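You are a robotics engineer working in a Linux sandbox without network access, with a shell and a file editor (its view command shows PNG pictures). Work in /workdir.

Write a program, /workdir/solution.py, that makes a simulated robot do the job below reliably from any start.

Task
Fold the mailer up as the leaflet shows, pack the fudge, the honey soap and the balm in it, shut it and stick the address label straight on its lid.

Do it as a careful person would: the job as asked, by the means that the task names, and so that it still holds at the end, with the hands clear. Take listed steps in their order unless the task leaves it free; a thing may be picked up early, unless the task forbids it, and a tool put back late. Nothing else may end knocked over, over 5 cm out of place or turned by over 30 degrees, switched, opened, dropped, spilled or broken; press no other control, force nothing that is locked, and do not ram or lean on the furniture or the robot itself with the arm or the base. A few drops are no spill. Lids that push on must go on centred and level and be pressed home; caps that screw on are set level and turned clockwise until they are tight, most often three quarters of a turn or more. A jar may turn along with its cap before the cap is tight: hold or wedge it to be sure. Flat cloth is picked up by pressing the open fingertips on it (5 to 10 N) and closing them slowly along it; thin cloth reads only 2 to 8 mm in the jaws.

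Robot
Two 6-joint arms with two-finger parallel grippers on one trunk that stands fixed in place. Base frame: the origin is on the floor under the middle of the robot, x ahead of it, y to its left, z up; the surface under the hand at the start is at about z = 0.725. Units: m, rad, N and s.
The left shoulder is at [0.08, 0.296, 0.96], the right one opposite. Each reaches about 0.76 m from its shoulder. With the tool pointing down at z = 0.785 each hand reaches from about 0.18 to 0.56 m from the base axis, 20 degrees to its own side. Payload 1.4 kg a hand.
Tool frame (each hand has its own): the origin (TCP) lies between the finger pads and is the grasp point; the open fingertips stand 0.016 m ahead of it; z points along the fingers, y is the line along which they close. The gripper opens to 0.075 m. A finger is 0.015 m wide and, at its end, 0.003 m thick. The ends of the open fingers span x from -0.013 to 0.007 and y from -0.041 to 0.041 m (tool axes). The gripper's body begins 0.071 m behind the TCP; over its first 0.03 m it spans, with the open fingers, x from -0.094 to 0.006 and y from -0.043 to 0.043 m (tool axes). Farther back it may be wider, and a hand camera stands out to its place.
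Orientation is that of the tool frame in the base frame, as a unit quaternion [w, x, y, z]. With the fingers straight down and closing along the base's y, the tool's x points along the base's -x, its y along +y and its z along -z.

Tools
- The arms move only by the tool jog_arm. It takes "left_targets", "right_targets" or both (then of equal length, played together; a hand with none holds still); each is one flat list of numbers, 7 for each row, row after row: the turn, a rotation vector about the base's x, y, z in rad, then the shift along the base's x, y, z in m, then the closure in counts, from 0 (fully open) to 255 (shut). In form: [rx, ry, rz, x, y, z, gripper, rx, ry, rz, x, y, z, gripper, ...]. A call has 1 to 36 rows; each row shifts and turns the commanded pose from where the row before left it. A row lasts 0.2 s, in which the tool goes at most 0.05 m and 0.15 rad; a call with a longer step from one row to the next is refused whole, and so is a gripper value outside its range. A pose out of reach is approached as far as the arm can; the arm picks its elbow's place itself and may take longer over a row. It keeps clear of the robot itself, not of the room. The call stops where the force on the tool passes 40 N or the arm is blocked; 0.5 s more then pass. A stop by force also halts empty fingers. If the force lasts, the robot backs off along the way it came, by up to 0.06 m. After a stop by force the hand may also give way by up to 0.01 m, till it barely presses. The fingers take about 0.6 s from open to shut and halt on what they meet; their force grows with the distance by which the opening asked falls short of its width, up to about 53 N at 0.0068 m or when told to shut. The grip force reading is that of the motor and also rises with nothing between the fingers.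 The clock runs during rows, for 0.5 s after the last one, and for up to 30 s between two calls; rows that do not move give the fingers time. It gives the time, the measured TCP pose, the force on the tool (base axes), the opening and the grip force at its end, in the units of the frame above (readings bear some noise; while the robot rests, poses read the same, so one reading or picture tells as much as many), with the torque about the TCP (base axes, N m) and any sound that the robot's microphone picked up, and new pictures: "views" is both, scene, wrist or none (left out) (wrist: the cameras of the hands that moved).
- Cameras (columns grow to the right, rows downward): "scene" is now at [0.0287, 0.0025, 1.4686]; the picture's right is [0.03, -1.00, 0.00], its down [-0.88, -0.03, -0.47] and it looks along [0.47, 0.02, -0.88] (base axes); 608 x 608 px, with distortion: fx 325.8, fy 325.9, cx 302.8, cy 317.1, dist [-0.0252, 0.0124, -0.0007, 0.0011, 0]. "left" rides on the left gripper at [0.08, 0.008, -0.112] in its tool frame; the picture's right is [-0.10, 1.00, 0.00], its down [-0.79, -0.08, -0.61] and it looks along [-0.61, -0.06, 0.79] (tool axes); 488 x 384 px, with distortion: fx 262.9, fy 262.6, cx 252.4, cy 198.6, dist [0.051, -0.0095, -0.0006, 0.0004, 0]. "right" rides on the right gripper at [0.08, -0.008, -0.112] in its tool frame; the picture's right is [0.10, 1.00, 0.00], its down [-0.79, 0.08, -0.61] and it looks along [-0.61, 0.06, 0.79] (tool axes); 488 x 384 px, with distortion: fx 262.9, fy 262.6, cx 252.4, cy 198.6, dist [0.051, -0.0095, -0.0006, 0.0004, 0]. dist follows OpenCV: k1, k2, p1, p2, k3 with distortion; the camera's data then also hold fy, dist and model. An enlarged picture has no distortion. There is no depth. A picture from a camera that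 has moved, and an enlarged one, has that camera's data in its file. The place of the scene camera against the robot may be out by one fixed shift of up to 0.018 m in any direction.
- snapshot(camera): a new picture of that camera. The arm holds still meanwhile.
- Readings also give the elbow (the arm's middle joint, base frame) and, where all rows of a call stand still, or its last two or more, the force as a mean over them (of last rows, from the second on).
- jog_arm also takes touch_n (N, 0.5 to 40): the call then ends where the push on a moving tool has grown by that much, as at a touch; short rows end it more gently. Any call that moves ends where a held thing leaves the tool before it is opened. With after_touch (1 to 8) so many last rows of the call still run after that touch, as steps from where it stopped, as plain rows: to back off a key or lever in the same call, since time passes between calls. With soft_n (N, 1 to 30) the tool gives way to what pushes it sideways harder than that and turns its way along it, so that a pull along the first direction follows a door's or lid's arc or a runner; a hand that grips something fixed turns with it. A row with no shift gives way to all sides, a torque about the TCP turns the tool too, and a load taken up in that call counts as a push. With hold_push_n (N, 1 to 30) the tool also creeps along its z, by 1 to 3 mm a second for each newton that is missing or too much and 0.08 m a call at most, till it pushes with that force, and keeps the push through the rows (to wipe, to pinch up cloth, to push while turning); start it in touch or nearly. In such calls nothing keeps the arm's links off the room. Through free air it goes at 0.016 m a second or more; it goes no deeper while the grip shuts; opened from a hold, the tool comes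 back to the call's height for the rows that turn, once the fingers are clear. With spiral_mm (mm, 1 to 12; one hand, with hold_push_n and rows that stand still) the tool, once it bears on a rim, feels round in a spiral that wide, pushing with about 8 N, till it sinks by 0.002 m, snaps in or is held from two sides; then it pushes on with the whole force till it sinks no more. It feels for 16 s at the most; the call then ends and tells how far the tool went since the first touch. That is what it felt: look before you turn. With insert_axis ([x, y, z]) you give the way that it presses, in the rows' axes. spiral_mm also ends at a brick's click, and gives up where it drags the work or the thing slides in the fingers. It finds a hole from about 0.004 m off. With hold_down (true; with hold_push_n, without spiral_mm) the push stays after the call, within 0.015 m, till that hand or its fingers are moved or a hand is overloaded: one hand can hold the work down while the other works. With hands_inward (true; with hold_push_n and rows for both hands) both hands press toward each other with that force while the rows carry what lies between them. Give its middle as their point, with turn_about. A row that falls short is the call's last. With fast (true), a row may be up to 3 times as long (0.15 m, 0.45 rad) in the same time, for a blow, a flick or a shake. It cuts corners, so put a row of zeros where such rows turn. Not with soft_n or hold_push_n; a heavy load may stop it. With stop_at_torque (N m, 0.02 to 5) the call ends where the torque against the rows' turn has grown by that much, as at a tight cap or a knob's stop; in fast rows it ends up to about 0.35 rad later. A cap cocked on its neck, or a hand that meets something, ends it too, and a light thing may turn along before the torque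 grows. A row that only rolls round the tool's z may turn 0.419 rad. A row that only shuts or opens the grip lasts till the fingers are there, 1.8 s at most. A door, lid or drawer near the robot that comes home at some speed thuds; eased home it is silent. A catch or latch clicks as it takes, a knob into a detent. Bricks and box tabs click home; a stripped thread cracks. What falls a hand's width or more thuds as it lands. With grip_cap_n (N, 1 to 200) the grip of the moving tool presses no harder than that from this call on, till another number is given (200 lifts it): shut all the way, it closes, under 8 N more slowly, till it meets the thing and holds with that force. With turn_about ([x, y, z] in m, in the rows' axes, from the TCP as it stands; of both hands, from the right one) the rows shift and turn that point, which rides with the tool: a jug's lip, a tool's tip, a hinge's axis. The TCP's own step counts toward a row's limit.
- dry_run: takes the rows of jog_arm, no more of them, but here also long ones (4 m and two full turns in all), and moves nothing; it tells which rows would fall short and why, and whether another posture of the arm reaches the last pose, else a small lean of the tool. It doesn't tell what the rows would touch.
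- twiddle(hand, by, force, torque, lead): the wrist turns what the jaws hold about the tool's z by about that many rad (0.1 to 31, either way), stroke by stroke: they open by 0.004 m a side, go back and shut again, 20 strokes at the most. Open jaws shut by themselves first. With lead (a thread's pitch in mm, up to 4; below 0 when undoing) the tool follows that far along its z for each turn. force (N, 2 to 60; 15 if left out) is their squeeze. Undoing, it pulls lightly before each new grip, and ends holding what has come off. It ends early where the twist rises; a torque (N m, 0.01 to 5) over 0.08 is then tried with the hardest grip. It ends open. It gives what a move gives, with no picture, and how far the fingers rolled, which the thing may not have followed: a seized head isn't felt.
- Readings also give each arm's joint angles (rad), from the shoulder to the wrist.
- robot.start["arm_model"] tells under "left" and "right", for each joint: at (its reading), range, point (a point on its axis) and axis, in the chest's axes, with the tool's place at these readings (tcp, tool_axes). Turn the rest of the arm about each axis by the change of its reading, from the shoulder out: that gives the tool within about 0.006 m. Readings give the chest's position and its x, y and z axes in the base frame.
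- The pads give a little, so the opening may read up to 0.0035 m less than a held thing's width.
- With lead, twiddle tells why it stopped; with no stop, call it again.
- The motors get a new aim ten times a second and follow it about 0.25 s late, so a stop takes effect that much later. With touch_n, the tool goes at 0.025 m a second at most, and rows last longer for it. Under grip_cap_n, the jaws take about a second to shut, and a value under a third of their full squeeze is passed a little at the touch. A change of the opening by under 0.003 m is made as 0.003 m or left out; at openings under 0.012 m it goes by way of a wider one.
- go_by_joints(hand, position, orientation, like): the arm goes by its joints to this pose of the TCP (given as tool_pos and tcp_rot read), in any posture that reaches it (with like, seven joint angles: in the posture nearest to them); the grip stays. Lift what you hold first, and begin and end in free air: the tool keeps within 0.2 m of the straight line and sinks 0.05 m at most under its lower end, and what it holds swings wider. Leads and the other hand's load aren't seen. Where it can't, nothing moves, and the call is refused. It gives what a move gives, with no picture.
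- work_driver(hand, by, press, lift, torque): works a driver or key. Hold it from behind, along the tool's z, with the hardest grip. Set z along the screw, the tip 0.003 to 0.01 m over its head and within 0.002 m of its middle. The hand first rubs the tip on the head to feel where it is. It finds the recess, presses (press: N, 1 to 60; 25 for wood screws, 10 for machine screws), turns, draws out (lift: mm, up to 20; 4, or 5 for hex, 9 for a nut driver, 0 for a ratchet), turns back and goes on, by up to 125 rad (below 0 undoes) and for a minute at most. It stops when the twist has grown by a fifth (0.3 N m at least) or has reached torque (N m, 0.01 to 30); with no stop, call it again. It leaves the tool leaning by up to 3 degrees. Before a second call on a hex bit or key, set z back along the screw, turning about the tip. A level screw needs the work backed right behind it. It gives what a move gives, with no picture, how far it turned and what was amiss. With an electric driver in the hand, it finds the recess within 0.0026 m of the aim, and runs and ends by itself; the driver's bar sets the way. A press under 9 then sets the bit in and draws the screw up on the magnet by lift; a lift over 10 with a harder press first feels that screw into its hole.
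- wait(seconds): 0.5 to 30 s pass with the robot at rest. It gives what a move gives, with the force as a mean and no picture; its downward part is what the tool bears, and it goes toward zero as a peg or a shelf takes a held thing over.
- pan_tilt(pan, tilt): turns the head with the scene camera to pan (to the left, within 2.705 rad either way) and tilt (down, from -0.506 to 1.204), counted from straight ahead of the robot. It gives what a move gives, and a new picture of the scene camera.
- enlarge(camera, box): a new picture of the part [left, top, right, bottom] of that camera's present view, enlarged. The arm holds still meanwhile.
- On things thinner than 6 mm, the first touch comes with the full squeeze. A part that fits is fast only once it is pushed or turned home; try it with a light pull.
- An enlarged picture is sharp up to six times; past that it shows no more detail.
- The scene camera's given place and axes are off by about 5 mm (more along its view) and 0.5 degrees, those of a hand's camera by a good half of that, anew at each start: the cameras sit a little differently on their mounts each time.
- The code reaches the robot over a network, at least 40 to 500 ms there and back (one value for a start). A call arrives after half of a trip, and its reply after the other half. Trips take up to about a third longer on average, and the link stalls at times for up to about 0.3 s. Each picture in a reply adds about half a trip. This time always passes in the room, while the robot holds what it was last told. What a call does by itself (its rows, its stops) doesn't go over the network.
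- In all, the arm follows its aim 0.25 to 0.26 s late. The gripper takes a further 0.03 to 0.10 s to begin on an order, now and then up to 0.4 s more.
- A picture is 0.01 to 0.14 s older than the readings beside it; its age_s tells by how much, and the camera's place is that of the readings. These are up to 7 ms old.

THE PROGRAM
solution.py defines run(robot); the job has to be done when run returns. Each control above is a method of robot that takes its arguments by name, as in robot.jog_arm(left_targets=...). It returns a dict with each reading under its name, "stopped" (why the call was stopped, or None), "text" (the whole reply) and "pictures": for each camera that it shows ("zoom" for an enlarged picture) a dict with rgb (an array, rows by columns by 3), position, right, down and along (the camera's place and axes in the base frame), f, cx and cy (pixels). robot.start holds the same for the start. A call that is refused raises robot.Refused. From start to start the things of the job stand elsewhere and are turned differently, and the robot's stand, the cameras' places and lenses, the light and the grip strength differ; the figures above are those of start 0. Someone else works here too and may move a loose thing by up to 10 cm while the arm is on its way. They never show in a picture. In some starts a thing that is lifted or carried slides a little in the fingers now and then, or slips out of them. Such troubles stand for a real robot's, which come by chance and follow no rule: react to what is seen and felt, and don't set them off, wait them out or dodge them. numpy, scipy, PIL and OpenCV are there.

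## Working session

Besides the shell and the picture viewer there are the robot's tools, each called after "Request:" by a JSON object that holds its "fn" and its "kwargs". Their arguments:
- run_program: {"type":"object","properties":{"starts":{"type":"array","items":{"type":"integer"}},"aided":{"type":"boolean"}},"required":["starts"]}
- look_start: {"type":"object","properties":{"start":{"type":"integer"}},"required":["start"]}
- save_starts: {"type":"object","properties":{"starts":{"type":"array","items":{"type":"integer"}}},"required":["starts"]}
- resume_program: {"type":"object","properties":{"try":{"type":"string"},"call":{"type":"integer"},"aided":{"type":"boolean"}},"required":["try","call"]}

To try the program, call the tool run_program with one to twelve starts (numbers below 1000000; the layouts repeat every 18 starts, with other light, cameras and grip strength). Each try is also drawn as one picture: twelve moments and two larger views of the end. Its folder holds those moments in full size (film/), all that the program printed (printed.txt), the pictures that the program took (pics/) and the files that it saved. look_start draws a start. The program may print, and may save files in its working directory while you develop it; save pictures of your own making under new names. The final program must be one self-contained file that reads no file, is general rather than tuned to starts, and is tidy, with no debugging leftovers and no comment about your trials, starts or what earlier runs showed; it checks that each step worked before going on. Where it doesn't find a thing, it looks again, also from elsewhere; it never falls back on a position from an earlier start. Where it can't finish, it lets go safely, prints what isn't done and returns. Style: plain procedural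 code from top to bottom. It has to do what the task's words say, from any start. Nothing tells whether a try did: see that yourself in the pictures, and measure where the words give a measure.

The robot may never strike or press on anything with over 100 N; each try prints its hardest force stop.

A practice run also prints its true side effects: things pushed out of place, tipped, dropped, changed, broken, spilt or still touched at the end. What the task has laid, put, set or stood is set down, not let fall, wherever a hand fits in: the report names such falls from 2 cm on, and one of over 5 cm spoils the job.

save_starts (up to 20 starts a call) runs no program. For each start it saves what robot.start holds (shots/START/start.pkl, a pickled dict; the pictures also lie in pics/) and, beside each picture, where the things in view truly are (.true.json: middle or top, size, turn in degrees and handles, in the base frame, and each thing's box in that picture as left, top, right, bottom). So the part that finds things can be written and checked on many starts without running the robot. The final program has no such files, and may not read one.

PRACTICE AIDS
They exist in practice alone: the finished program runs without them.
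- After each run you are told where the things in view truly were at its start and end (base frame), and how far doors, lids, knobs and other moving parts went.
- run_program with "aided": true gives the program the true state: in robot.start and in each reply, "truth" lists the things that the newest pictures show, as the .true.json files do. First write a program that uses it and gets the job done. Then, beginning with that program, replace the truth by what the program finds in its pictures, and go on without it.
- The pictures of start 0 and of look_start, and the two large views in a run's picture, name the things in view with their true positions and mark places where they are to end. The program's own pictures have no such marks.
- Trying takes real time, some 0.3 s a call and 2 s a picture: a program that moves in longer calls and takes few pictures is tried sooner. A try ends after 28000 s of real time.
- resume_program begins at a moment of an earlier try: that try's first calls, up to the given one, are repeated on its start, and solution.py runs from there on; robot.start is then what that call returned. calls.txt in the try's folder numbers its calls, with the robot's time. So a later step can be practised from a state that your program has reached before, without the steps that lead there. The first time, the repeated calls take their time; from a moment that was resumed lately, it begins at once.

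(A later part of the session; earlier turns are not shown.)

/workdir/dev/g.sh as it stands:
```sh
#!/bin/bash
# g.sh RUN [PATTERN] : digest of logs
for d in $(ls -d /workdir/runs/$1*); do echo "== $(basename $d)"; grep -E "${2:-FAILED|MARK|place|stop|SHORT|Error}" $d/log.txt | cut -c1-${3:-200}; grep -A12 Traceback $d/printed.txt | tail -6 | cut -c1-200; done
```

Request:
{"fn": "run_program", "kwargs": {"starts": [1,2,3,4,6,9], "aided": true}}

```text
start 1: the program ran to its end; ended at 601 s after 354 calls; force stops 0; side effects: gift left side is still touched; gift left inner is still touched; picture: runs/099_start1/film.png
truly, at the start (base frame, m): mailer middle [0.337, -0.008, 0.726], turned -115.0 degrees; fudge middle [0.491, 0.413, 0.734], turned 173.0 degrees; mailer inside top [0.341, -0.009, 0.728], turned -115.0 degrees; honey soap middle [0.326, 0.395, 0.734], turned 41.0 degrees; balm middle [0.422, 0.311, 0.734], turned -79.0 degrees; address label middle [0.413, -0.265, 0.8], turned -107.0 degrees; mailer right outer wall middle [0.284, -0.121, 0.727], turned to 0.0 degrees (shut 90.0, open 0.0); mailer back wall middle [0.417, -0.045, 0.726], turned to 0.0 degrees (shut 90.0, open 0.0); mailer right back ear middle [0.367, -0.149, 0.727], turned to 0.0 degrees (shut 90.0, open 0.0); mailer right wall top middle [0.269, -0.152, 0.727], turned to 0.0 degrees (shut 90.0, open 0.0); mailer front wall middle [0.258, 0.03, 0.726], turned to 0.0 degrees (shut 90.0, open 0.0); mailer right front ear middle [0.21, -0.075, 0.727], turned to -0.0 degrees (shut 90.0, open 0.0); mailer right inner wall middle [0.255, -0.183, 0.727], turned to 0.0 degrees (shut 90.0, open 0.0); mailer left front ear middle [0.308, 0.133, 0.727], turned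 to 0.0 degrees (shut 90.0, open 0.0); mailer lid middle [0.495, -0.082, 0.727], turned to 0.0 degrees (shut 90.0, open 0.0); mailer right lid wing middle [0.451, -0.177, 0.727], turned to -0.0 degrees (shut 90.0, open 0.0)
truly, at the end (base frame, m): mailer middle [0.266, 0.413, 0.946], turned -87.0 degrees; fudge middle [0.491, 0.413, 0.734], turned 173.0 degrees; honey soap middle [0.326, 0.395, 0.734], turned 41.0 degrees; balm middle [0.395, 0.485, 0.734], turned -109.0 degrees; address label middle [0.413, -0.265, 0.8], turned -107.0 degrees; mailer left outer wall middle [0.288, 0.495, 0.999], turned to 87.6 degrees (shut 90.0, open 0.0); mailer left inner wall middle [0.298, 0.473, 0.995], turned to 93.1 degrees (shut 90.0, open 0.0); mailer left wall top middle [0.317, 0.488, 1.015], turned to 53.8 degrees (shut 90.0, open 0.0); mailer left back ear middle [0.308, 0.503, 0.97], turned to 89.0 degrees (shut 90.0, open 0.0); mailer left lid wing middle [0.402, 0.517, 0.98], turned to 32.5 degrees (shut 90.0, open 0.0); mailer back wall middle [0.324, 0.43, 0.914], turned to 82.5 degrees (shut 90.0, open 0.0); mailer front wall middle [0.262, 0.387, 1.008], turned to 85.4 degrees (shut 90.0, open 0.0); mailer lid middle [0.407, 0.429, 0.929], turned to -21.9 degrees (shut 90.0, open 0.0); mailer right back ear middle [0.317, 0.336, 0.899], turned to 85.2 degrees (shut 90.0, open 0.0); mailer right front ear middle [0.281, 0.311, 0.953], turned to 85.7 degrees (shut 90.0, open 0.0); mailer tuck flap middle [0.49, 0.432, 0.932], turned to -1.0 degrees (shut 90.0, open 0.0)
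truly, parts that move: mailer right outer wall turns from 90 (shut) to 0 (open) degrees: 0 at the start, 0 to 22.8 on the way, 8.5 at the end; mailer back wall turns from 90 (shut) to 0 (open) degrees: 0 at the start, -0.1 to 147.1 on the way, 82.5 at the end; mailer right back ear turns from 90 (shut) to 0 (open) degrees: 0 at the start, -12.3 to 149 on the way, 85.2 at the end; mailer right wall top turns from 90 (shut) to 0 (open) degrees: 0 at the start, 0 to 0.5 on the way, 0.4 at the end; mailer front wall turns from 90 (shut) to 0 (open) degrees: 0 at the start, 0 to 143.9 on the way, 85.4 at the end; mailer right front ear turns from 90 (shut) to 0 (open) degrees: -0 at the start, -20.5 to 149.2 on the way, 85.7 at the end; mailer right inner wall turns from 90 (shut) to 0 (open) degrees: 0 at the start, 0 to 0 on the way, -0 at the end; mailer left front ear turns from 90 (shut) to 0 (open) degrees: 0 at the start, -20.5 to 151.2 on the way, 89.2 at the end
FAILED lside the left tabs did not click home
FAILED lside the right hand cannot reach [687.  78. 830.]

start 2: the program ran to its end; ended at 720 s after 435 calls; force stops 1, the hardest at 47 N; side effects: gift front is still touched; gift left inner is still touched; picture: runs/099_start2/film.png
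truly, at the start (base frame, m): mailer middle [0.371, -0.03, 0.726], turned -70.0 degrees; fudge middle [0.318, 0.319, 0.734], turned 156.0 degrees; mailer inside top [0.375, -0.029, 0.728], turned -70.0 degrees; honey soap middle [0.419, 0.416, 0.734], turned 41.0 degrees; balm middle [0.516, 0.304, 0.734], turned -77.0 degrees; address label middle [0.325, -0.293, 0.8], turned -122.0 degrees; mailer front wall middle [0.289, -0.06, 0.726], turned to 0.0 degrees (shut 90.0, open 0.0); mailer left front ear middle [0.251, 0.048, 0.726], turned to -0.0 degrees (shut 90.0, open 0.0); mailer left inner wall middle [0.305, 0.152, 0.726], turned to 0.0 degrees (shut 90.0, open 0.0); mailer left outer wall middle [0.329, 0.087, 0.726], turned to -0.0 degrees (shut 90.0, open 0.0); mailer right front ear middle [0.329, -0.168, 0.726], turned to -0.0 degrees (shut 90.0, open 0.0); mailer left wall top middle [0.317, 0.12, 0.726], turned to 0.0 degrees (shut 90.0, open 0.0); mailer left back ear middle [0.414, 0.107, 0.726], turned to 0.0 degrees (shut 90.0, open 0.0); mailer right outer wall middle [0.414, -0.148, 0.726], turned to -0.0 degrees (shut 90.0, open 0.0); mailer back wall middle [0.454, 0.0, 0.726], turned to -0.0 degrees (shut 90.0, open 0.0); mailer right wall top middle [0.426, -0.181, 0.726], turned to 0.0 degrees (shut 90.0, open 0.0)
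truly, at the end (base frame, m): mailer middle [0.429, 0.046, 0.727], turned -88.0 degrees; fudge middle [0.283, 0.423, 0.734], turned -121.0 degrees; mailer inside top [0.433, 0.047, 0.728], turned -88.0 degrees; honey soap middle [0.419, 0.416, 0.734], turned 41.0 degrees; balm middle [0.531, 0.329, 0.734], turned -82.0 degrees; address label middle [0.325, -0.293, 0.8], turned -122.0 degrees; mailer right front ear middle [0.399, -0.047, 0.758], turned to 84.7 degrees (shut 90.0, open 0.0); mailer left inner wall middle [0.427, 0.103, 0.787], turned to 44.7 degrees (shut 90.0, open 0.0); mailer left wall top middle [0.425, 0.136, 0.791], turned to 56.6 degrees (shut 90.0, open 0.0); mailer front wall middle [0.37, 0.044, 0.758], turned to 86.4 degrees (shut 90.0, open 0.0); mailer left front ear middle [0.392, 0.133, 0.758], turned to 93.8 degrees (shut 90.0, open 0.0); mailer left outer wall middle [0.425, 0.139, 0.758], turned to 90.6 degrees (shut 90.0, open 0.0); mailer left back ear middle [0.461, 0.137, 0.76], turned to 91.7 degrees (shut 90.0, open 0.0); mailer right outer wall middle [0.434, -0.078, 0.733], turned to 11.9 degrees (shut 90.0, open 0.0); mailer right back ear middle [0.468, -0.044, 0.76], turned to 84.9 degrees (shut 90.0, open 0.0); mailer left lid wing middle [0.51, 0.153, 0.841], turned to 24.4 degrees (shut 90.0, open 0.0)
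truly, parts that move: mailer front wall turns from 90 (shut) to 0 (open) degrees: 0 at the start, 0 to 142 on the way, 86.4 at the end; mailer left front ear turns from 90 (shut) to 0 (open) degrees: -0 at the start, -14.8 to 148.8 on the way, 93.8 at the end; mailer left inner wall turns from 90 (shut) to 0 (open) degrees: 0 at the start, 0 to 113.2 on the way, 44.7 at the end; mailer left outer wall turns from 90 (shut) to 0 (open) degrees: -0 at the start, -0 to 91.4 on the way, 90.6 at the end; mailer right front ear turns from 90 (shut) to 0 (open) degrees: -0 at the start, -14.8 to 147.7 on the way, 84.7 at the end; mailer left wall top turns from 90 (shut) to 0 (open) degrees: 0 at the start, 0 to 74.5 on the way, 56.6 at the end; mailer left back ear turns from 90 (shut) to 0 (open) degrees: 0 at the start, -27.9 to 153.2 on the way, 91.7 at the end; mailer right outer wall turns from 90 (shut) to 0 (open) degrees: -0 at the start, -0 to 27.8 on the way, 11.9 at the end
FAILED lside the left tabs did not click home
FAILED lside stopped in row 3 (left hand): the force on the tool passed its limit at 47 N (the readings are from

start 3: the program ran to its end; ended at 157 s after 87 calls; force stops 0; side effects: none; picture: runs/099_start3/film.png
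truly, at the start (base frame, m): mailer middle [0.273, -0.121, 0.726], turned -97.0 degrees; fudge middle [0.429, 0.136, 0.734], turned -81.0 degrees; mailer inside top [0.277, -0.121, 0.728], turned -97.0 degrees; honey soap middle [0.207, 0.241, 0.734], turned 128.0 degrees; balm middle [0.36, 0.41, 0.734], turned 176.0 degrees; address label middle [0.34, -0.417, 0.8], turned -118.0 degrees; mailer back wall middle [0.36, -0.131, 0.726], turned to -0.0 degrees (shut 90.0, open 0.0); mailer lid middle [0.446, -0.141, 0.726], turned to -0.0 degrees (shut 90.0, open 0.0); mailer right back ear middle [0.345, -0.245, 0.726], turned to 0.0 degrees (shut 90.0, open 0.0); mailer left back ear middle [0.372, -0.017, 0.726], turned to 0.0 degrees (shut 90.0, open 0.0); mailer right lid wing middle [0.434, -0.246, 0.726], turned to 0.0 degrees (shut 90.0, open 0.0); mailer left lid wing middle [0.459, -0.037, 0.726], turned to 0.0 degrees (shut 90.0, open 0.0); mailer right outer wall middle [0.258, -0.245, 0.726], turned to -0.0 degrees (shut 90.0, open 0.0); mailer tuck flap middle [0.528, -0.151, 0.726], turned to -0.0 degrees (shut 90.0, open 0.0); mailer left outer wall middle [0.287, 0.003, 0.726], turned to -0.0 degrees (shut 90.0, open 0.0); mailer left inner wall middle [0.296, 0.072, 0.726], turned to 0.0 degrees (shut 90.0, open 0.0)
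truly, at the end (base frame, m): mailer middle [0.273, -0.121, 0.726], turned -97.0 degrees; fudge middle [0.429, 0.136, 0.734], turned -81.0 degrees; mailer inside top [0.277, -0.121, 0.728], turned -97.0 degrees; honey soap middle [0.207, 0.241, 0.734], turned 128.0 degrees; balm middle [0.36, 0.41, 0.734], turned 176.0 degrees; address label middle [0.34, -0.417, 0.8], turned -118.0 degrees; mailer front wall middle [0.186, -0.11, 0.726], turned to 0.0 degrees (shut 90.0, open 0.0); mailer right front ear middle [0.173, -0.225, 0.726], turned to -0.0 degrees (shut 90.0, open 0.0); mailer right outer wall middle [0.258, -0.245, 0.726], turned to -0.0 degrees (shut 90.0, open 0.0); mailer right wall top middle [0.254, -0.279, 0.726], turned to 0.0 degrees (shut 90.0, open 0.0); mailer left front ear middle [0.2, 0.004, 0.726], turned to -0.0 degrees (shut 90.0, open 0.0); mailer right inner wall middle [0.25, -0.313, 0.726], turned to 0.0 degrees (shut 90.0, open 0.0); mailer back wall middle [0.36, -0.131, 0.726], turned to -0.0 degrees (shut 90.0, open 0.0); mailer left outer wall middle [0.287, 0.003, 0.726], turned to -0.0 degrees (shut 90.0, open 0.0); mailer right back ear middle [0.345, -0.245, 0.726], turned to 0.0 degrees (shut 90.0, open 0.0); mailer left wall top middle [0.292, 0.038, 0.726], turned to 0.0 degrees (shut 90.0, open 0.0)
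truly, parts that move: mailer back wall turns from 90 (shut) to 0 (open) degrees: -0 at the start, -0 to -0 on the way, -0 at the end; mailer lid turns from 90 (shut) to 0 (open) degrees: -0 at the start, -0 to -0 on the way, -0 at the end; mailer right back ear turns from 90 (shut) to 0 (open) degrees: 0 at the start, 0 to 0 on the way, 0 at the end; mailer left back ear turns from 90 (shut) to 0 (open) degrees: 0 at the start, 0 to 0 on the way, 0 at the end; mailer right lid wing turns from 90 (shut) to 0 (open) degrees: 0 at the start, 0 to 0 on the way, 0 at the end; mailer left lid wing turns from 90 (shut) to 0 (open) degrees: 0 at the start, 0 to 0 on the way, 0 at the end; mailer right outer wall turns from 90 (shut) to 0 (open) degrees: -0 at the start, -0 to -0 on the way, -0 at the end; mailer tuck flap turns from 90 (shut) to 0 (open) degrees: -0 at the start, -0 to -0 on the way, -0 at the end
FAILED calibrate it found no way there; nothing moved
FAILED calibrate it found no way there; nothing moved

start 4: the program ran to its end; ended at 836 s after 471 calls; force stops 0; side effects: none; picture: runs/099_start4/film.png
truly, at the start (base frame, m): mailer middle [0.419, 0.044, 0.726], turned -95.0 degrees; fudge middle [0.51, 0.509, 0.734], turned 154.0 degrees; mailer inside top [0.423, 0.043, 0.728], turned -95.0 degrees; honey soap middle [0.605, 0.284, 0.734], turned 11.0 degrees; balm middle [0.405, 0.397, 0.734], turned 101.0 degrees; address label middle [0.572, -0.241, 0.8], turned -61.0 degrees; mailer right front ear middle [0.323, -0.063, 0.726], turned to -0.0 degrees (shut 90.0, open 0.0); mailer front wall middle [0.332, 0.051, 0.726], turned to 0.0 degrees (shut 90.0, open 0.0); mailer right outer wall middle [0.408,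 -0.081, 0.726], turned to -0.0 degrees (shut 90.0, open 0.0); mailer right wall top middle [0.405, -0.116, 0.726], turned to 0.0 degrees (shut 90.0, open 0.0); mailer right inner wall middle [0.403, -0.15, 0.726], turned to 0.0 degrees (shut 90.0, open 0.0); mailer left front ear middle [0.342, 0.166, 0.726], turned to -0.0 degrees (shut 90.0, open 0.0); mailer right back ear middle [0.496, -0.078, 0.726], turned to 0.0 degrees (shut 90.0, open 0.0); mailer back wall middle [0.507, 0.036, 0.726], turned to -0.0 degrees (shut 90.0, open 0.0); mailer left inner wall middle [0.435, 0.237, 0.726], turned to 0.0 degrees (shut 90.0, open 0.0); mailer left wall top middle [0.433, 0.203, 0.726], turned to 0.0 degrees (shut 90.0, open 0.0)
truly, at the end (base frame, m): mailer middle [0.44, 0.098, 0.726], turned -81.0 degrees; fudge middle [0.451, 0.053, 0.737], turned -170.0 degrees; mailer inside top [0.444, 0.099, 0.728], turned -81.0 degrees; honey soap middle [0.369, 0.497, 0.734], turned 2.0 degrees; balm middle [0.405, 0.397, 0.734], turned 101.0 degrees; address label middle [0.572, -0.241, 0.8], turned -61.0 degrees
truly, parts that move: mailer right front ear turns from 90 (shut) to 0 (open) degrees: -0 at the start, -9.9 to 149.2 on the way, 89.5 at the end; mailer front wall turns from 90 (shut) to 0 (open) degrees: 0 at the start, 0 to 139.7 on the way, 89.1 at the end; mailer right outer wall turns from 90 (shut) to 0 (open) degrees: -0 at the start, -0 to 90.4 on the way, 89.6 at the end; mailer right wall top turns from 90 (shut) to 0 (open) degrees: 0 at the start, 0 to 99.3 on the way, 79.9 at the end; mailer right inner wall turns from 90 (shut) to 0 (open) degrees: 0 at the start, 0 to 112.1 on the way, 99.4 at the end; mailer left front ear turns from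 90 (shut) to 0 (open) degrees: -0 at the start, -9.9 to 149.2 on the way, 89.5 at the end; mailer right back ear turns from 90 (shut) to 0 (open) degrees: 0 at the start, -10.7 to 148 on the way, 89.5 at the end; mailer back wall turns from 90 (shut) to 0 (open) degrees: -0 at the start, -0.1 to 145.6 on the way, 89 at the end
FAILED rside the right tabs did not click home
FAILED fudge the fudge is not seen in its place
FAILED fudge the left hand cannot reach [ 430.  330. 1130.]

start 6: the program ran to its end; ended at 521 s after 306 calls; force stops 2, the hardest at 46 N; side effects: gift front is still touched; hp label feed is still touched; picture: runs/099_start6/film.png
truly, at the start (base frame, m): mailer middle [0.248, 0.053, 0.726], turned -102.0 degrees; fudge middle [0.497, 0.289, 0.734], turned -84.0 degrees; mailer inside top [0.252, 0.052, 0.728], turned -102.0 degrees; honey soap middle [0.257, 0.349, 0.734], turned 101.0 degrees; balm middle [0.32, 0.455, 0.734], turned 98.0 degrees; address label middle [0.489, -0.233, 0.8], turned -116.0 degrees; mailer right outer wall middle [0.221, -0.069, 0.726], turned to -0.0 degrees (shut 90.0, open 0.0); mailer right back ear middle [0.307, -0.078, 0.726], turned to 0.0 degrees (shut 90.0, open 0.0); mailer back wall middle [0.334, 0.034, 0.726], turned to -0.0 degrees (shut 90.0, open 0.0); mailer right wall top middle [0.213, -0.103, 0.726], turned to 0.0 degrees (shut 90.0, open 0.0); mailer front wall middle [0.162, 0.072, 0.726], turned to 0.0 degrees (shut 90.0, open 0.0); mailer left inner wall middle [0.289, 0.243, 0.726], turned to 0.0 degrees (shut 90.0, open 0.0); mailer right inner wall middle [0.206, -0.136, 0.726], turned to 0.0 degrees (shut 90.0, open 0.0); mailer right lid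 wing middle [0.396, -0.087, 0.726], turned to 0.0 degrees (shut 90.0, open 0.0); mailer lid middle [0.418, 0.015, 0.726], turned to -0.0 degrees (shut 90.0, open 0.0); mailer left wall top middle [0.282, 0.209, 0.726], turned to 0.0 degrees (shut 90.0, open 0.0)
truly, at the end (base frame, m): mailer middle [0.384, 0.05, 0.727], turned -89.0 degrees; fudge middle [0.499, 0.413, 0.734], turned 29.0 degrees; mailer inside top [0.388, 0.05, 0.728], turned -89.0 degrees; honey soap middle [0.35, 0.357, 0.734], turned 0.0 degrees; balm middle [0.32, 0.455, 0.734], turned 98.0 degrees; address label middle [0.489, -0.233, 0.8], turned -116.0 degrees; mailer front wall middle [0.327, 0.049, 0.758], turned to 89.7 degrees (shut 90.0, open 0.0); mailer right back ear middle [0.457, -0.064, 0.753], turned to -7.3 degrees (shut 90.0, open 0.0); mailer right lid wing middle [0.505, -0.053, 0.825], turned to 0.3 degrees (shut 90.0, open 0.0); mailer left front ear middle [0.325, 0.164, 0.757], turned to -0.5 degrees (shut 90.0, open 0.0); mailer left outer wall middle [0.382, 0.175, 0.727], turned to 0.1 degrees (shut 90.0, open 0.0); mailer right wall top middle [0.387, -0.11, 0.727], turned to 0.4 degrees (shut 90.0, open 0.0); mailer right outer wall middle [0.386, -0.075, 0.727], turned to 0.1 degrees (shut 90.0, open 0.0); mailer right inner wall middle [0.387, -0.144, 0.727], turned to -0.0 degrees (shut 90.0, open 0.0); mailer left wall top middle [0.381, 0.21, 0.727], turned to 0.3 degrees (shut 90.0, open 0.0); mailer back wall middle [0.453, 0.051, 0.756], turned to 67.7 degrees (shut 90.0, open 0.0)
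truly, parts that move: mailer right outer wall turns from 90 (shut) to 0 (open) degrees: -0 at the start, -0.1 to 0.8 on the way, 0.1 at the end; mailer right back ear turns from 90 (shut) to 0 (open) degrees: 0 at the start, -10 to 0.2 on the way, -7.3 at the end; mailer back wall turns from 90 (shut) to 0 (open) degrees: -0 at the start, -0.1 to 145.3 on the way, 67.7 at the end; mailer right wall top turns from 90 (shut) to 0 (open) degrees: 0 at the start, 0 to 0.5 on the way, 0.4 at the end; mailer front wall turns from 90 (shut) to 0 (open) degrees: 0 at the start, 0 to 142 on the way, 89.7 at the end; mailer left inner wall turns from 90 (shut) to 0 (open) degrees: 0 at the start, 0 to 0 on the way, -0 at the end; mailer right inner wall turns from 90 (shut) to 0 (open) degrees: 0 at the start, 0 to 0 on the way, -0 at the end; mailer right lid wing turns from 90 (shut) to 0 (open) degrees: 0 at the start, 0 to 0.3 on the way, 0.3 at the end
FAILED rears stopped in row 5 (right hand): the force on the tool passed its limit at 46 N (the readings are from
FAILED rears stopped in row 6 (right hand): the force on the tool passed its limit at 45 N (the readings are from

start 9: the program ran to its end; ended at 398 s after 220 calls; force stops 0; side effects: gift is still touched; hp fudge is still touched; picture: runs/099_start9/film.png
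truly, at the start (base frame, m): mailer middle [0.238, 0.126, 0.726], turned -107.0 degrees; fudge middle [0.485, 0.291, 0.734], turned -143.0 degrees; mailer inside top [0.242, 0.125, 0.728], turned -107.0 degrees; honey soap middle [0.392, 0.468, 0.734], turned -57.0 degrees; balm middle [0.295, 0.441, 0.734], turned 144.0 degrees; address label middle [0.39, -0.19, 0.8], turned -124.0 degrees; mailer right back ear middle [0.288, -0.009, 0.726], turned to 0.0 degrees (shut 90.0, open 0.0); mailer right outer wall middle [0.202, 0.007, 0.726], turned to -0.0 degrees (shut 90.0, open 0.0); mailer right wall top middle [0.192, -0.027, 0.726], turned to 0.0 degrees (shut 90.0, open 0.0); mailer right lid wing middle [0.375, -0.025, 0.726], turned to 0.0 degrees (shut 90.0, open 0.0); mailer right inner wall middle [0.182, -0.06, 0.726], turned to 0.0 degrees (shut 90.0, open 0.0); mailer back wall middle [0.322, 0.101, 0.726], turned to -0.0 degrees (shut 90.0, open 0.0); mailer left inner wall middle [0.294, 0.312, 0.726], turned to 0.0 degrees (shut 90.0, open 0.0); mailer lid middle [0.405, 0.076, 0.726], turned to -0.0 degrees (shut 90.0, open 0.0); mailer left wall top middle [0.284, 0.279, 0.726], turned to 0.0 degrees (shut 90.0, open 0.0); mailer front wall middle [0.154, 0.152, 0.726], turned to 0.0 degrees (shut 90.0, open 0.0)
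truly, at the end (base frame, m): mailer middle [0.288, 0.032, 0.726], turned -87.0 degrees; fudge middle [0.47, 0.375, 0.734], turned -149.0 degrees; mailer inside top [0.292, 0.033, 0.728], turned -87.0 degrees; honey soap middle [0.392, 0.468, 0.734], turned -57.0 degrees; balm middle [0.295, 0.441, 0.734], turned 144.0 degrees; address label middle [0.39, -0.19, 0.8], turned -124.0 degrees; mailer front wall middle [0.201, 0.028, 0.727], turned to 0.2 degrees (shut 90.0, open 0.0); mailer left back ear middle [0.365, 0.151, 0.742], turned to 0.1 degrees (shut 90.0, open 0.0); mailer left lid wing middle [0.435, 0.14, 0.798], turned to 33.9 degrees (shut 90.0, open 0.0); mailer right front ear middle [0.207, -0.086, 0.727], turned to 0.0 degrees (shut 90.0, open 0.0); mailer right outer wall middle [0.294, -0.092, 0.727], turned to 0.0 degrees (shut 90.0, open 0.0); mailer back wall middle [0.372, 0.036, 0.743], turned to 30.7 degrees (shut 90.0, open 0.0); mailer left inner wall middle [0.28, 0.226, 0.727], turned to -0.0 degrees (shut 90.0, open 0.0); mailer left wall top middle [0.281, 0.192, 0.727], turned to 0.1 degrees (shut 90.0, open 0.0); mailer left front ear middle [0.197, 0.143, 0.727], turned to 0.0 degrees (shut 90.0, open 0.0); mailer left outer wall middle [0.283, 0.157, 0.727], turned to 0.1 degrees (shut 90.0, open 0.0)
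truly, parts that move: mailer right back ear turns from 90 (shut) to 0 (open) degrees: 0 at the start, 0 to 0.1 on the way, 0.1 at the end; mailer right outer wall turns from 90 (shut) to 0 (open) degrees: -0 at the start, -0 to -0 on the way, 0 at the end; mailer right wall top turns from 90 (shut) to 0 (open) degrees: 0 at the start, 0 to 0.3 on the way, 0.3 at the end; mailer right lid wing turns from 90 (shut) to 0 (open) degrees: 0 at the start, 0 to 0.3 on the way, 0.3 at the end; mailer right inner wall turns from 90 (shut) to 0 (open) degrees: 0 at the start, 0 to 0 on the way, -0 at the end; mailer back wall turns from 90 (shut) to 0 (open) degrees: -0 at the start, -0.1 to 69.2 on the way, 30.7 at the end; mailer left inner wall turns from 90 (shut) to 0 (open) degrees: 0 at the start, 0 to 0 on the way, -0 at the end; mailer lid turns from 90 (shut) to 0 (open) degrees: -0 at the start, -9.6 to 8.3 on the way, 1.5 at the end
FAILED back the back wall does not stand
FAILED back stopped in row 7 (left hand): the arm was blocked (forearm on something outside); the commanded pose
```

```bash
cd /workdir; dev/g.sh 099 "FAILED|place |SHORT|force on" 230
```

```text
== 099_start1
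  place back_wall_steps [317.  -29.8   3. ] 2.5 30 [(1, ['travel', 'go', 'move', 'mime'], 6, 3), (1, ['travel', 'go', 'move', 'mime'], 6, 3)]
  place tray_steps [385.   55.2   0. ] 62.4 38 [(28, ['right_side_steps', 'raise_side', 'move', 'mime'], 15, -5), (9, ['raise_side', 'go', 'move', 'mime'], 15, 4), (5, ['fold_ear', 'go', 'move', 'mime'], 15, 7), (4, ['raise_side',
FAILED lside the left tabs did not click home
FAILED lside the right hand cannot reach [687.  78. 830.]
== 099_start2
  place back_wall_steps [297.6   0.2   3. ] 2.9 42 [(1, ['travel', 'go', 'move', 'mime'], 6, 4), (1, ['travel', 'go', 'move', 'mime'], 6, 4)]
  place tray_steps [381.6  61.2   4. ] 6.5 46 [(1, ['travel', 'go', 'move', 'mime'], 6, 4), (1, ['travel', 'go', 'move', 'mime'], 6, 4), (1, ['travel', 'go', 'move', 'mime'], 6, 4), (1, ['travel', 'go', 'move', 'mime'], 6, 4)]
   [SHORT] 367 right row 3 (row 3: the arm would meet the other arm; short by 0.026 m and 0.0 rad)
FAILED lside the left tabs did not click home
   [stop] 433 stopped in row 3 (left hand): the force on the tool passed its limit at 47 N (the readings are from after the stop); the commanded pose is now the mea
FAILED lside stopped in row 3 (left hand): the force on the tool passed its limit at 47 N (the readings are from after the stop); the commanded pose is now the measured one
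== 099_start3
   [SHORT] 43 right row 11 (row 11: the arm would meet the robot's body; short by 0.004 m and 0.122 rad)
FAILED calibrate it found no way there; nothing moved
   [SHORT] 84 right row 11 (row 11: the arm would meet the robot's body; short by 0.005 m and 0.122 rad)
FAILED calibrate it found no way there; nothing moved
== 099_start4
  place back_wall_steps [329.9   1.6   3. ] 0.0 30 []
  place tray_steps [405.9  86.6   8. ] 2.9 46 []
   [SHORT] 332 right row 2 (row 2: the arm would meet the other arm; short by 0.009 m and 0.0 rad)
FAILED rside the right tabs did not click home
  place over_tray [406.9  30.4   0. ] 0.0 30 []
FAILED fudge the fudge is not seen in its place
FAILED fudge the left hand cannot reach [ 430.  330. 1130.]
== 099_start6
  place back_wall_steps [310.3 -15.6   3. ] 4.7 38 [(2, ['travel', 'go', 'move', 'mime'], 6, 2), (2, ['travel', 'go', 'move', 'mime'], 6, 2)]
  place tray_steps [378.3  57.4   0. ] 88.5 30 [(27, ['fold_ear', 'go', 'move', 'mime'], 15, -5), (18, ['roll_side', 'go', 'move', 'mime'], 6, -4), (16, ['roll_side', 'go', 'move', 'mime'], 6, -4), (6, ['raise_front_wall', 'lead',
   [stop] 271 stopped in row 5 (right hand): the force on the tool passed its limit at 46 N (the readings are from after the stop); the commanded pose is now the me
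FAILED rears stopped in row 5 (right hand): the force on the tool passed its limit at 46 N (the readings are from after the stop); the commanded pose is now the measured one
   [stop] 304 stopped in row 6 (right hand): the force on the tool passed its limit at 45 N (the readings are from after the stop); the commanded pose is now the me
FAILED rears stopped in row 6 (right hand): the force on the tool passed its limit at 45 N (the readings are from after the stop); the commanded pose is now the measured one
== 099_start9
  place back_wall_steps [292.5  51.    3. ] 11.4 30 [(4, ['lift_lid', 'lead', 'move', 'mime'], 6, 1), (1, ['raise_back_wall', 'ease_off', 'move', 'mime'], 6, 4), (1, ['raise_back_wall', 'ease_off', 'move', 'mime'], 6, 4), (1, ['ho
  place tray_steps [392.5  88.    0. ] 819.9 38 [(60, ['fold_ear', 'go', 'move', 'mime'], 15, -15), (53, ['fold_ear', 'lead', 'move', 'mime'], 15, -13), (52, ['fold_ear', 'go', 'move', 'mime'], 15, -13), (45, ['fold_ear', 'lead', 
   [SHORT] 149 right row 5 (row 5: the arm would meet the robot's body; short by 0.007 m and 0.017 rad)
   [SHORT] 156 left  row 3 (row 3: joint 5 at its end (1 is at the shoulder); short by 0.008 m and 0.07 rad)
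   [SHORT] 158 left  row 1 (row 1: joint 5 at its end (1 is at the shoulder); short by 0.004 m and 0.07 rad)
   [SHORT] 160 left  row 1 (row 1: joint 5 at its end (1 is at the shoulder); short by 0.023 m and 0.0 rad)
   [SHORT] 162 left  row 1 (row 1: joint 5 at its end (1 is at the shoulder); short by 0.013 m and 0.105 rad)
FAILED back the back wall does not stand
   [SHORT] 206 right row 5 (row 5: the arm would meet the robot's body; short by 0.005 m and 0.017 rad)
   [SHORT] 212 left  row 3 (row 3: joint 5 at its end (1 is at the shoulder); short by 0.008 m and 0.07 rad)
FAILED back stopped in row 7 (left hand): the arm was blocked (forearm on something outside); the commanded pose is now the measured one
```

```bash
cd /workdir && wc -l src/*.py dev/*.py | tail -60
```

```text
    41 dev/kin.py
    17 dev/layouts.py
    42 dev/lib0.py
    17 dev/m.py
    18 dev/o1.py
    22 dev/o2.py
    23 dev/o20.py
    37 dev/o21.py
    17 dev/o22.py
    12 dev/o23.py
    23 dev/o24.py
    22 dev/o25.py
    11 dev/o26.py
    12 dev/o27.py
    16 dev/o28.py
    20 dev/o29.py
    23 dev/o3.py
    22 dev/o30.py
    29 dev/o31.py
    17 dev/o4.py
    18 dev/o5.py
    12 dev/o6.py
    17 dev/o7.py
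    12 dev/o8.py
     7 dev/o9.py
    67 dev/off.py
   151 dev/old_60_fold.py
     1 dev/poses.py
     3 dev/r.py
    25 dev/rect.py
    28 dev/s1.py
    19 dev/s2.py
    70 dev/vis0.py
    19 dev/x0.py
    15 dev/x1.py
    44 dev/x10.py
    40 dev/x11.py
    41 dev/x11b.py
    39 dev/x11c.py
    43 dev/x11d.py
    43 dev/x11e.py
    38 dev/x11f.py
    13 dev/x12.py
    20 dev/x13.py
     9 dev/x2.py
    19 dev/x3.py
    38 dev/x4.py
    22 dev/x5.py
    34 dev/x6.py
    37 dev/x7.py
    25 dev/x8.py
    20 dev/x9.py
    14 dev/y1.py
    18 dev/y2.py
    11 dev/y3.py
    24 dev/y4.py
     6 dev/y5.py
    17 dev/y6.py
    10 dev/z1.py
  3864 total
```

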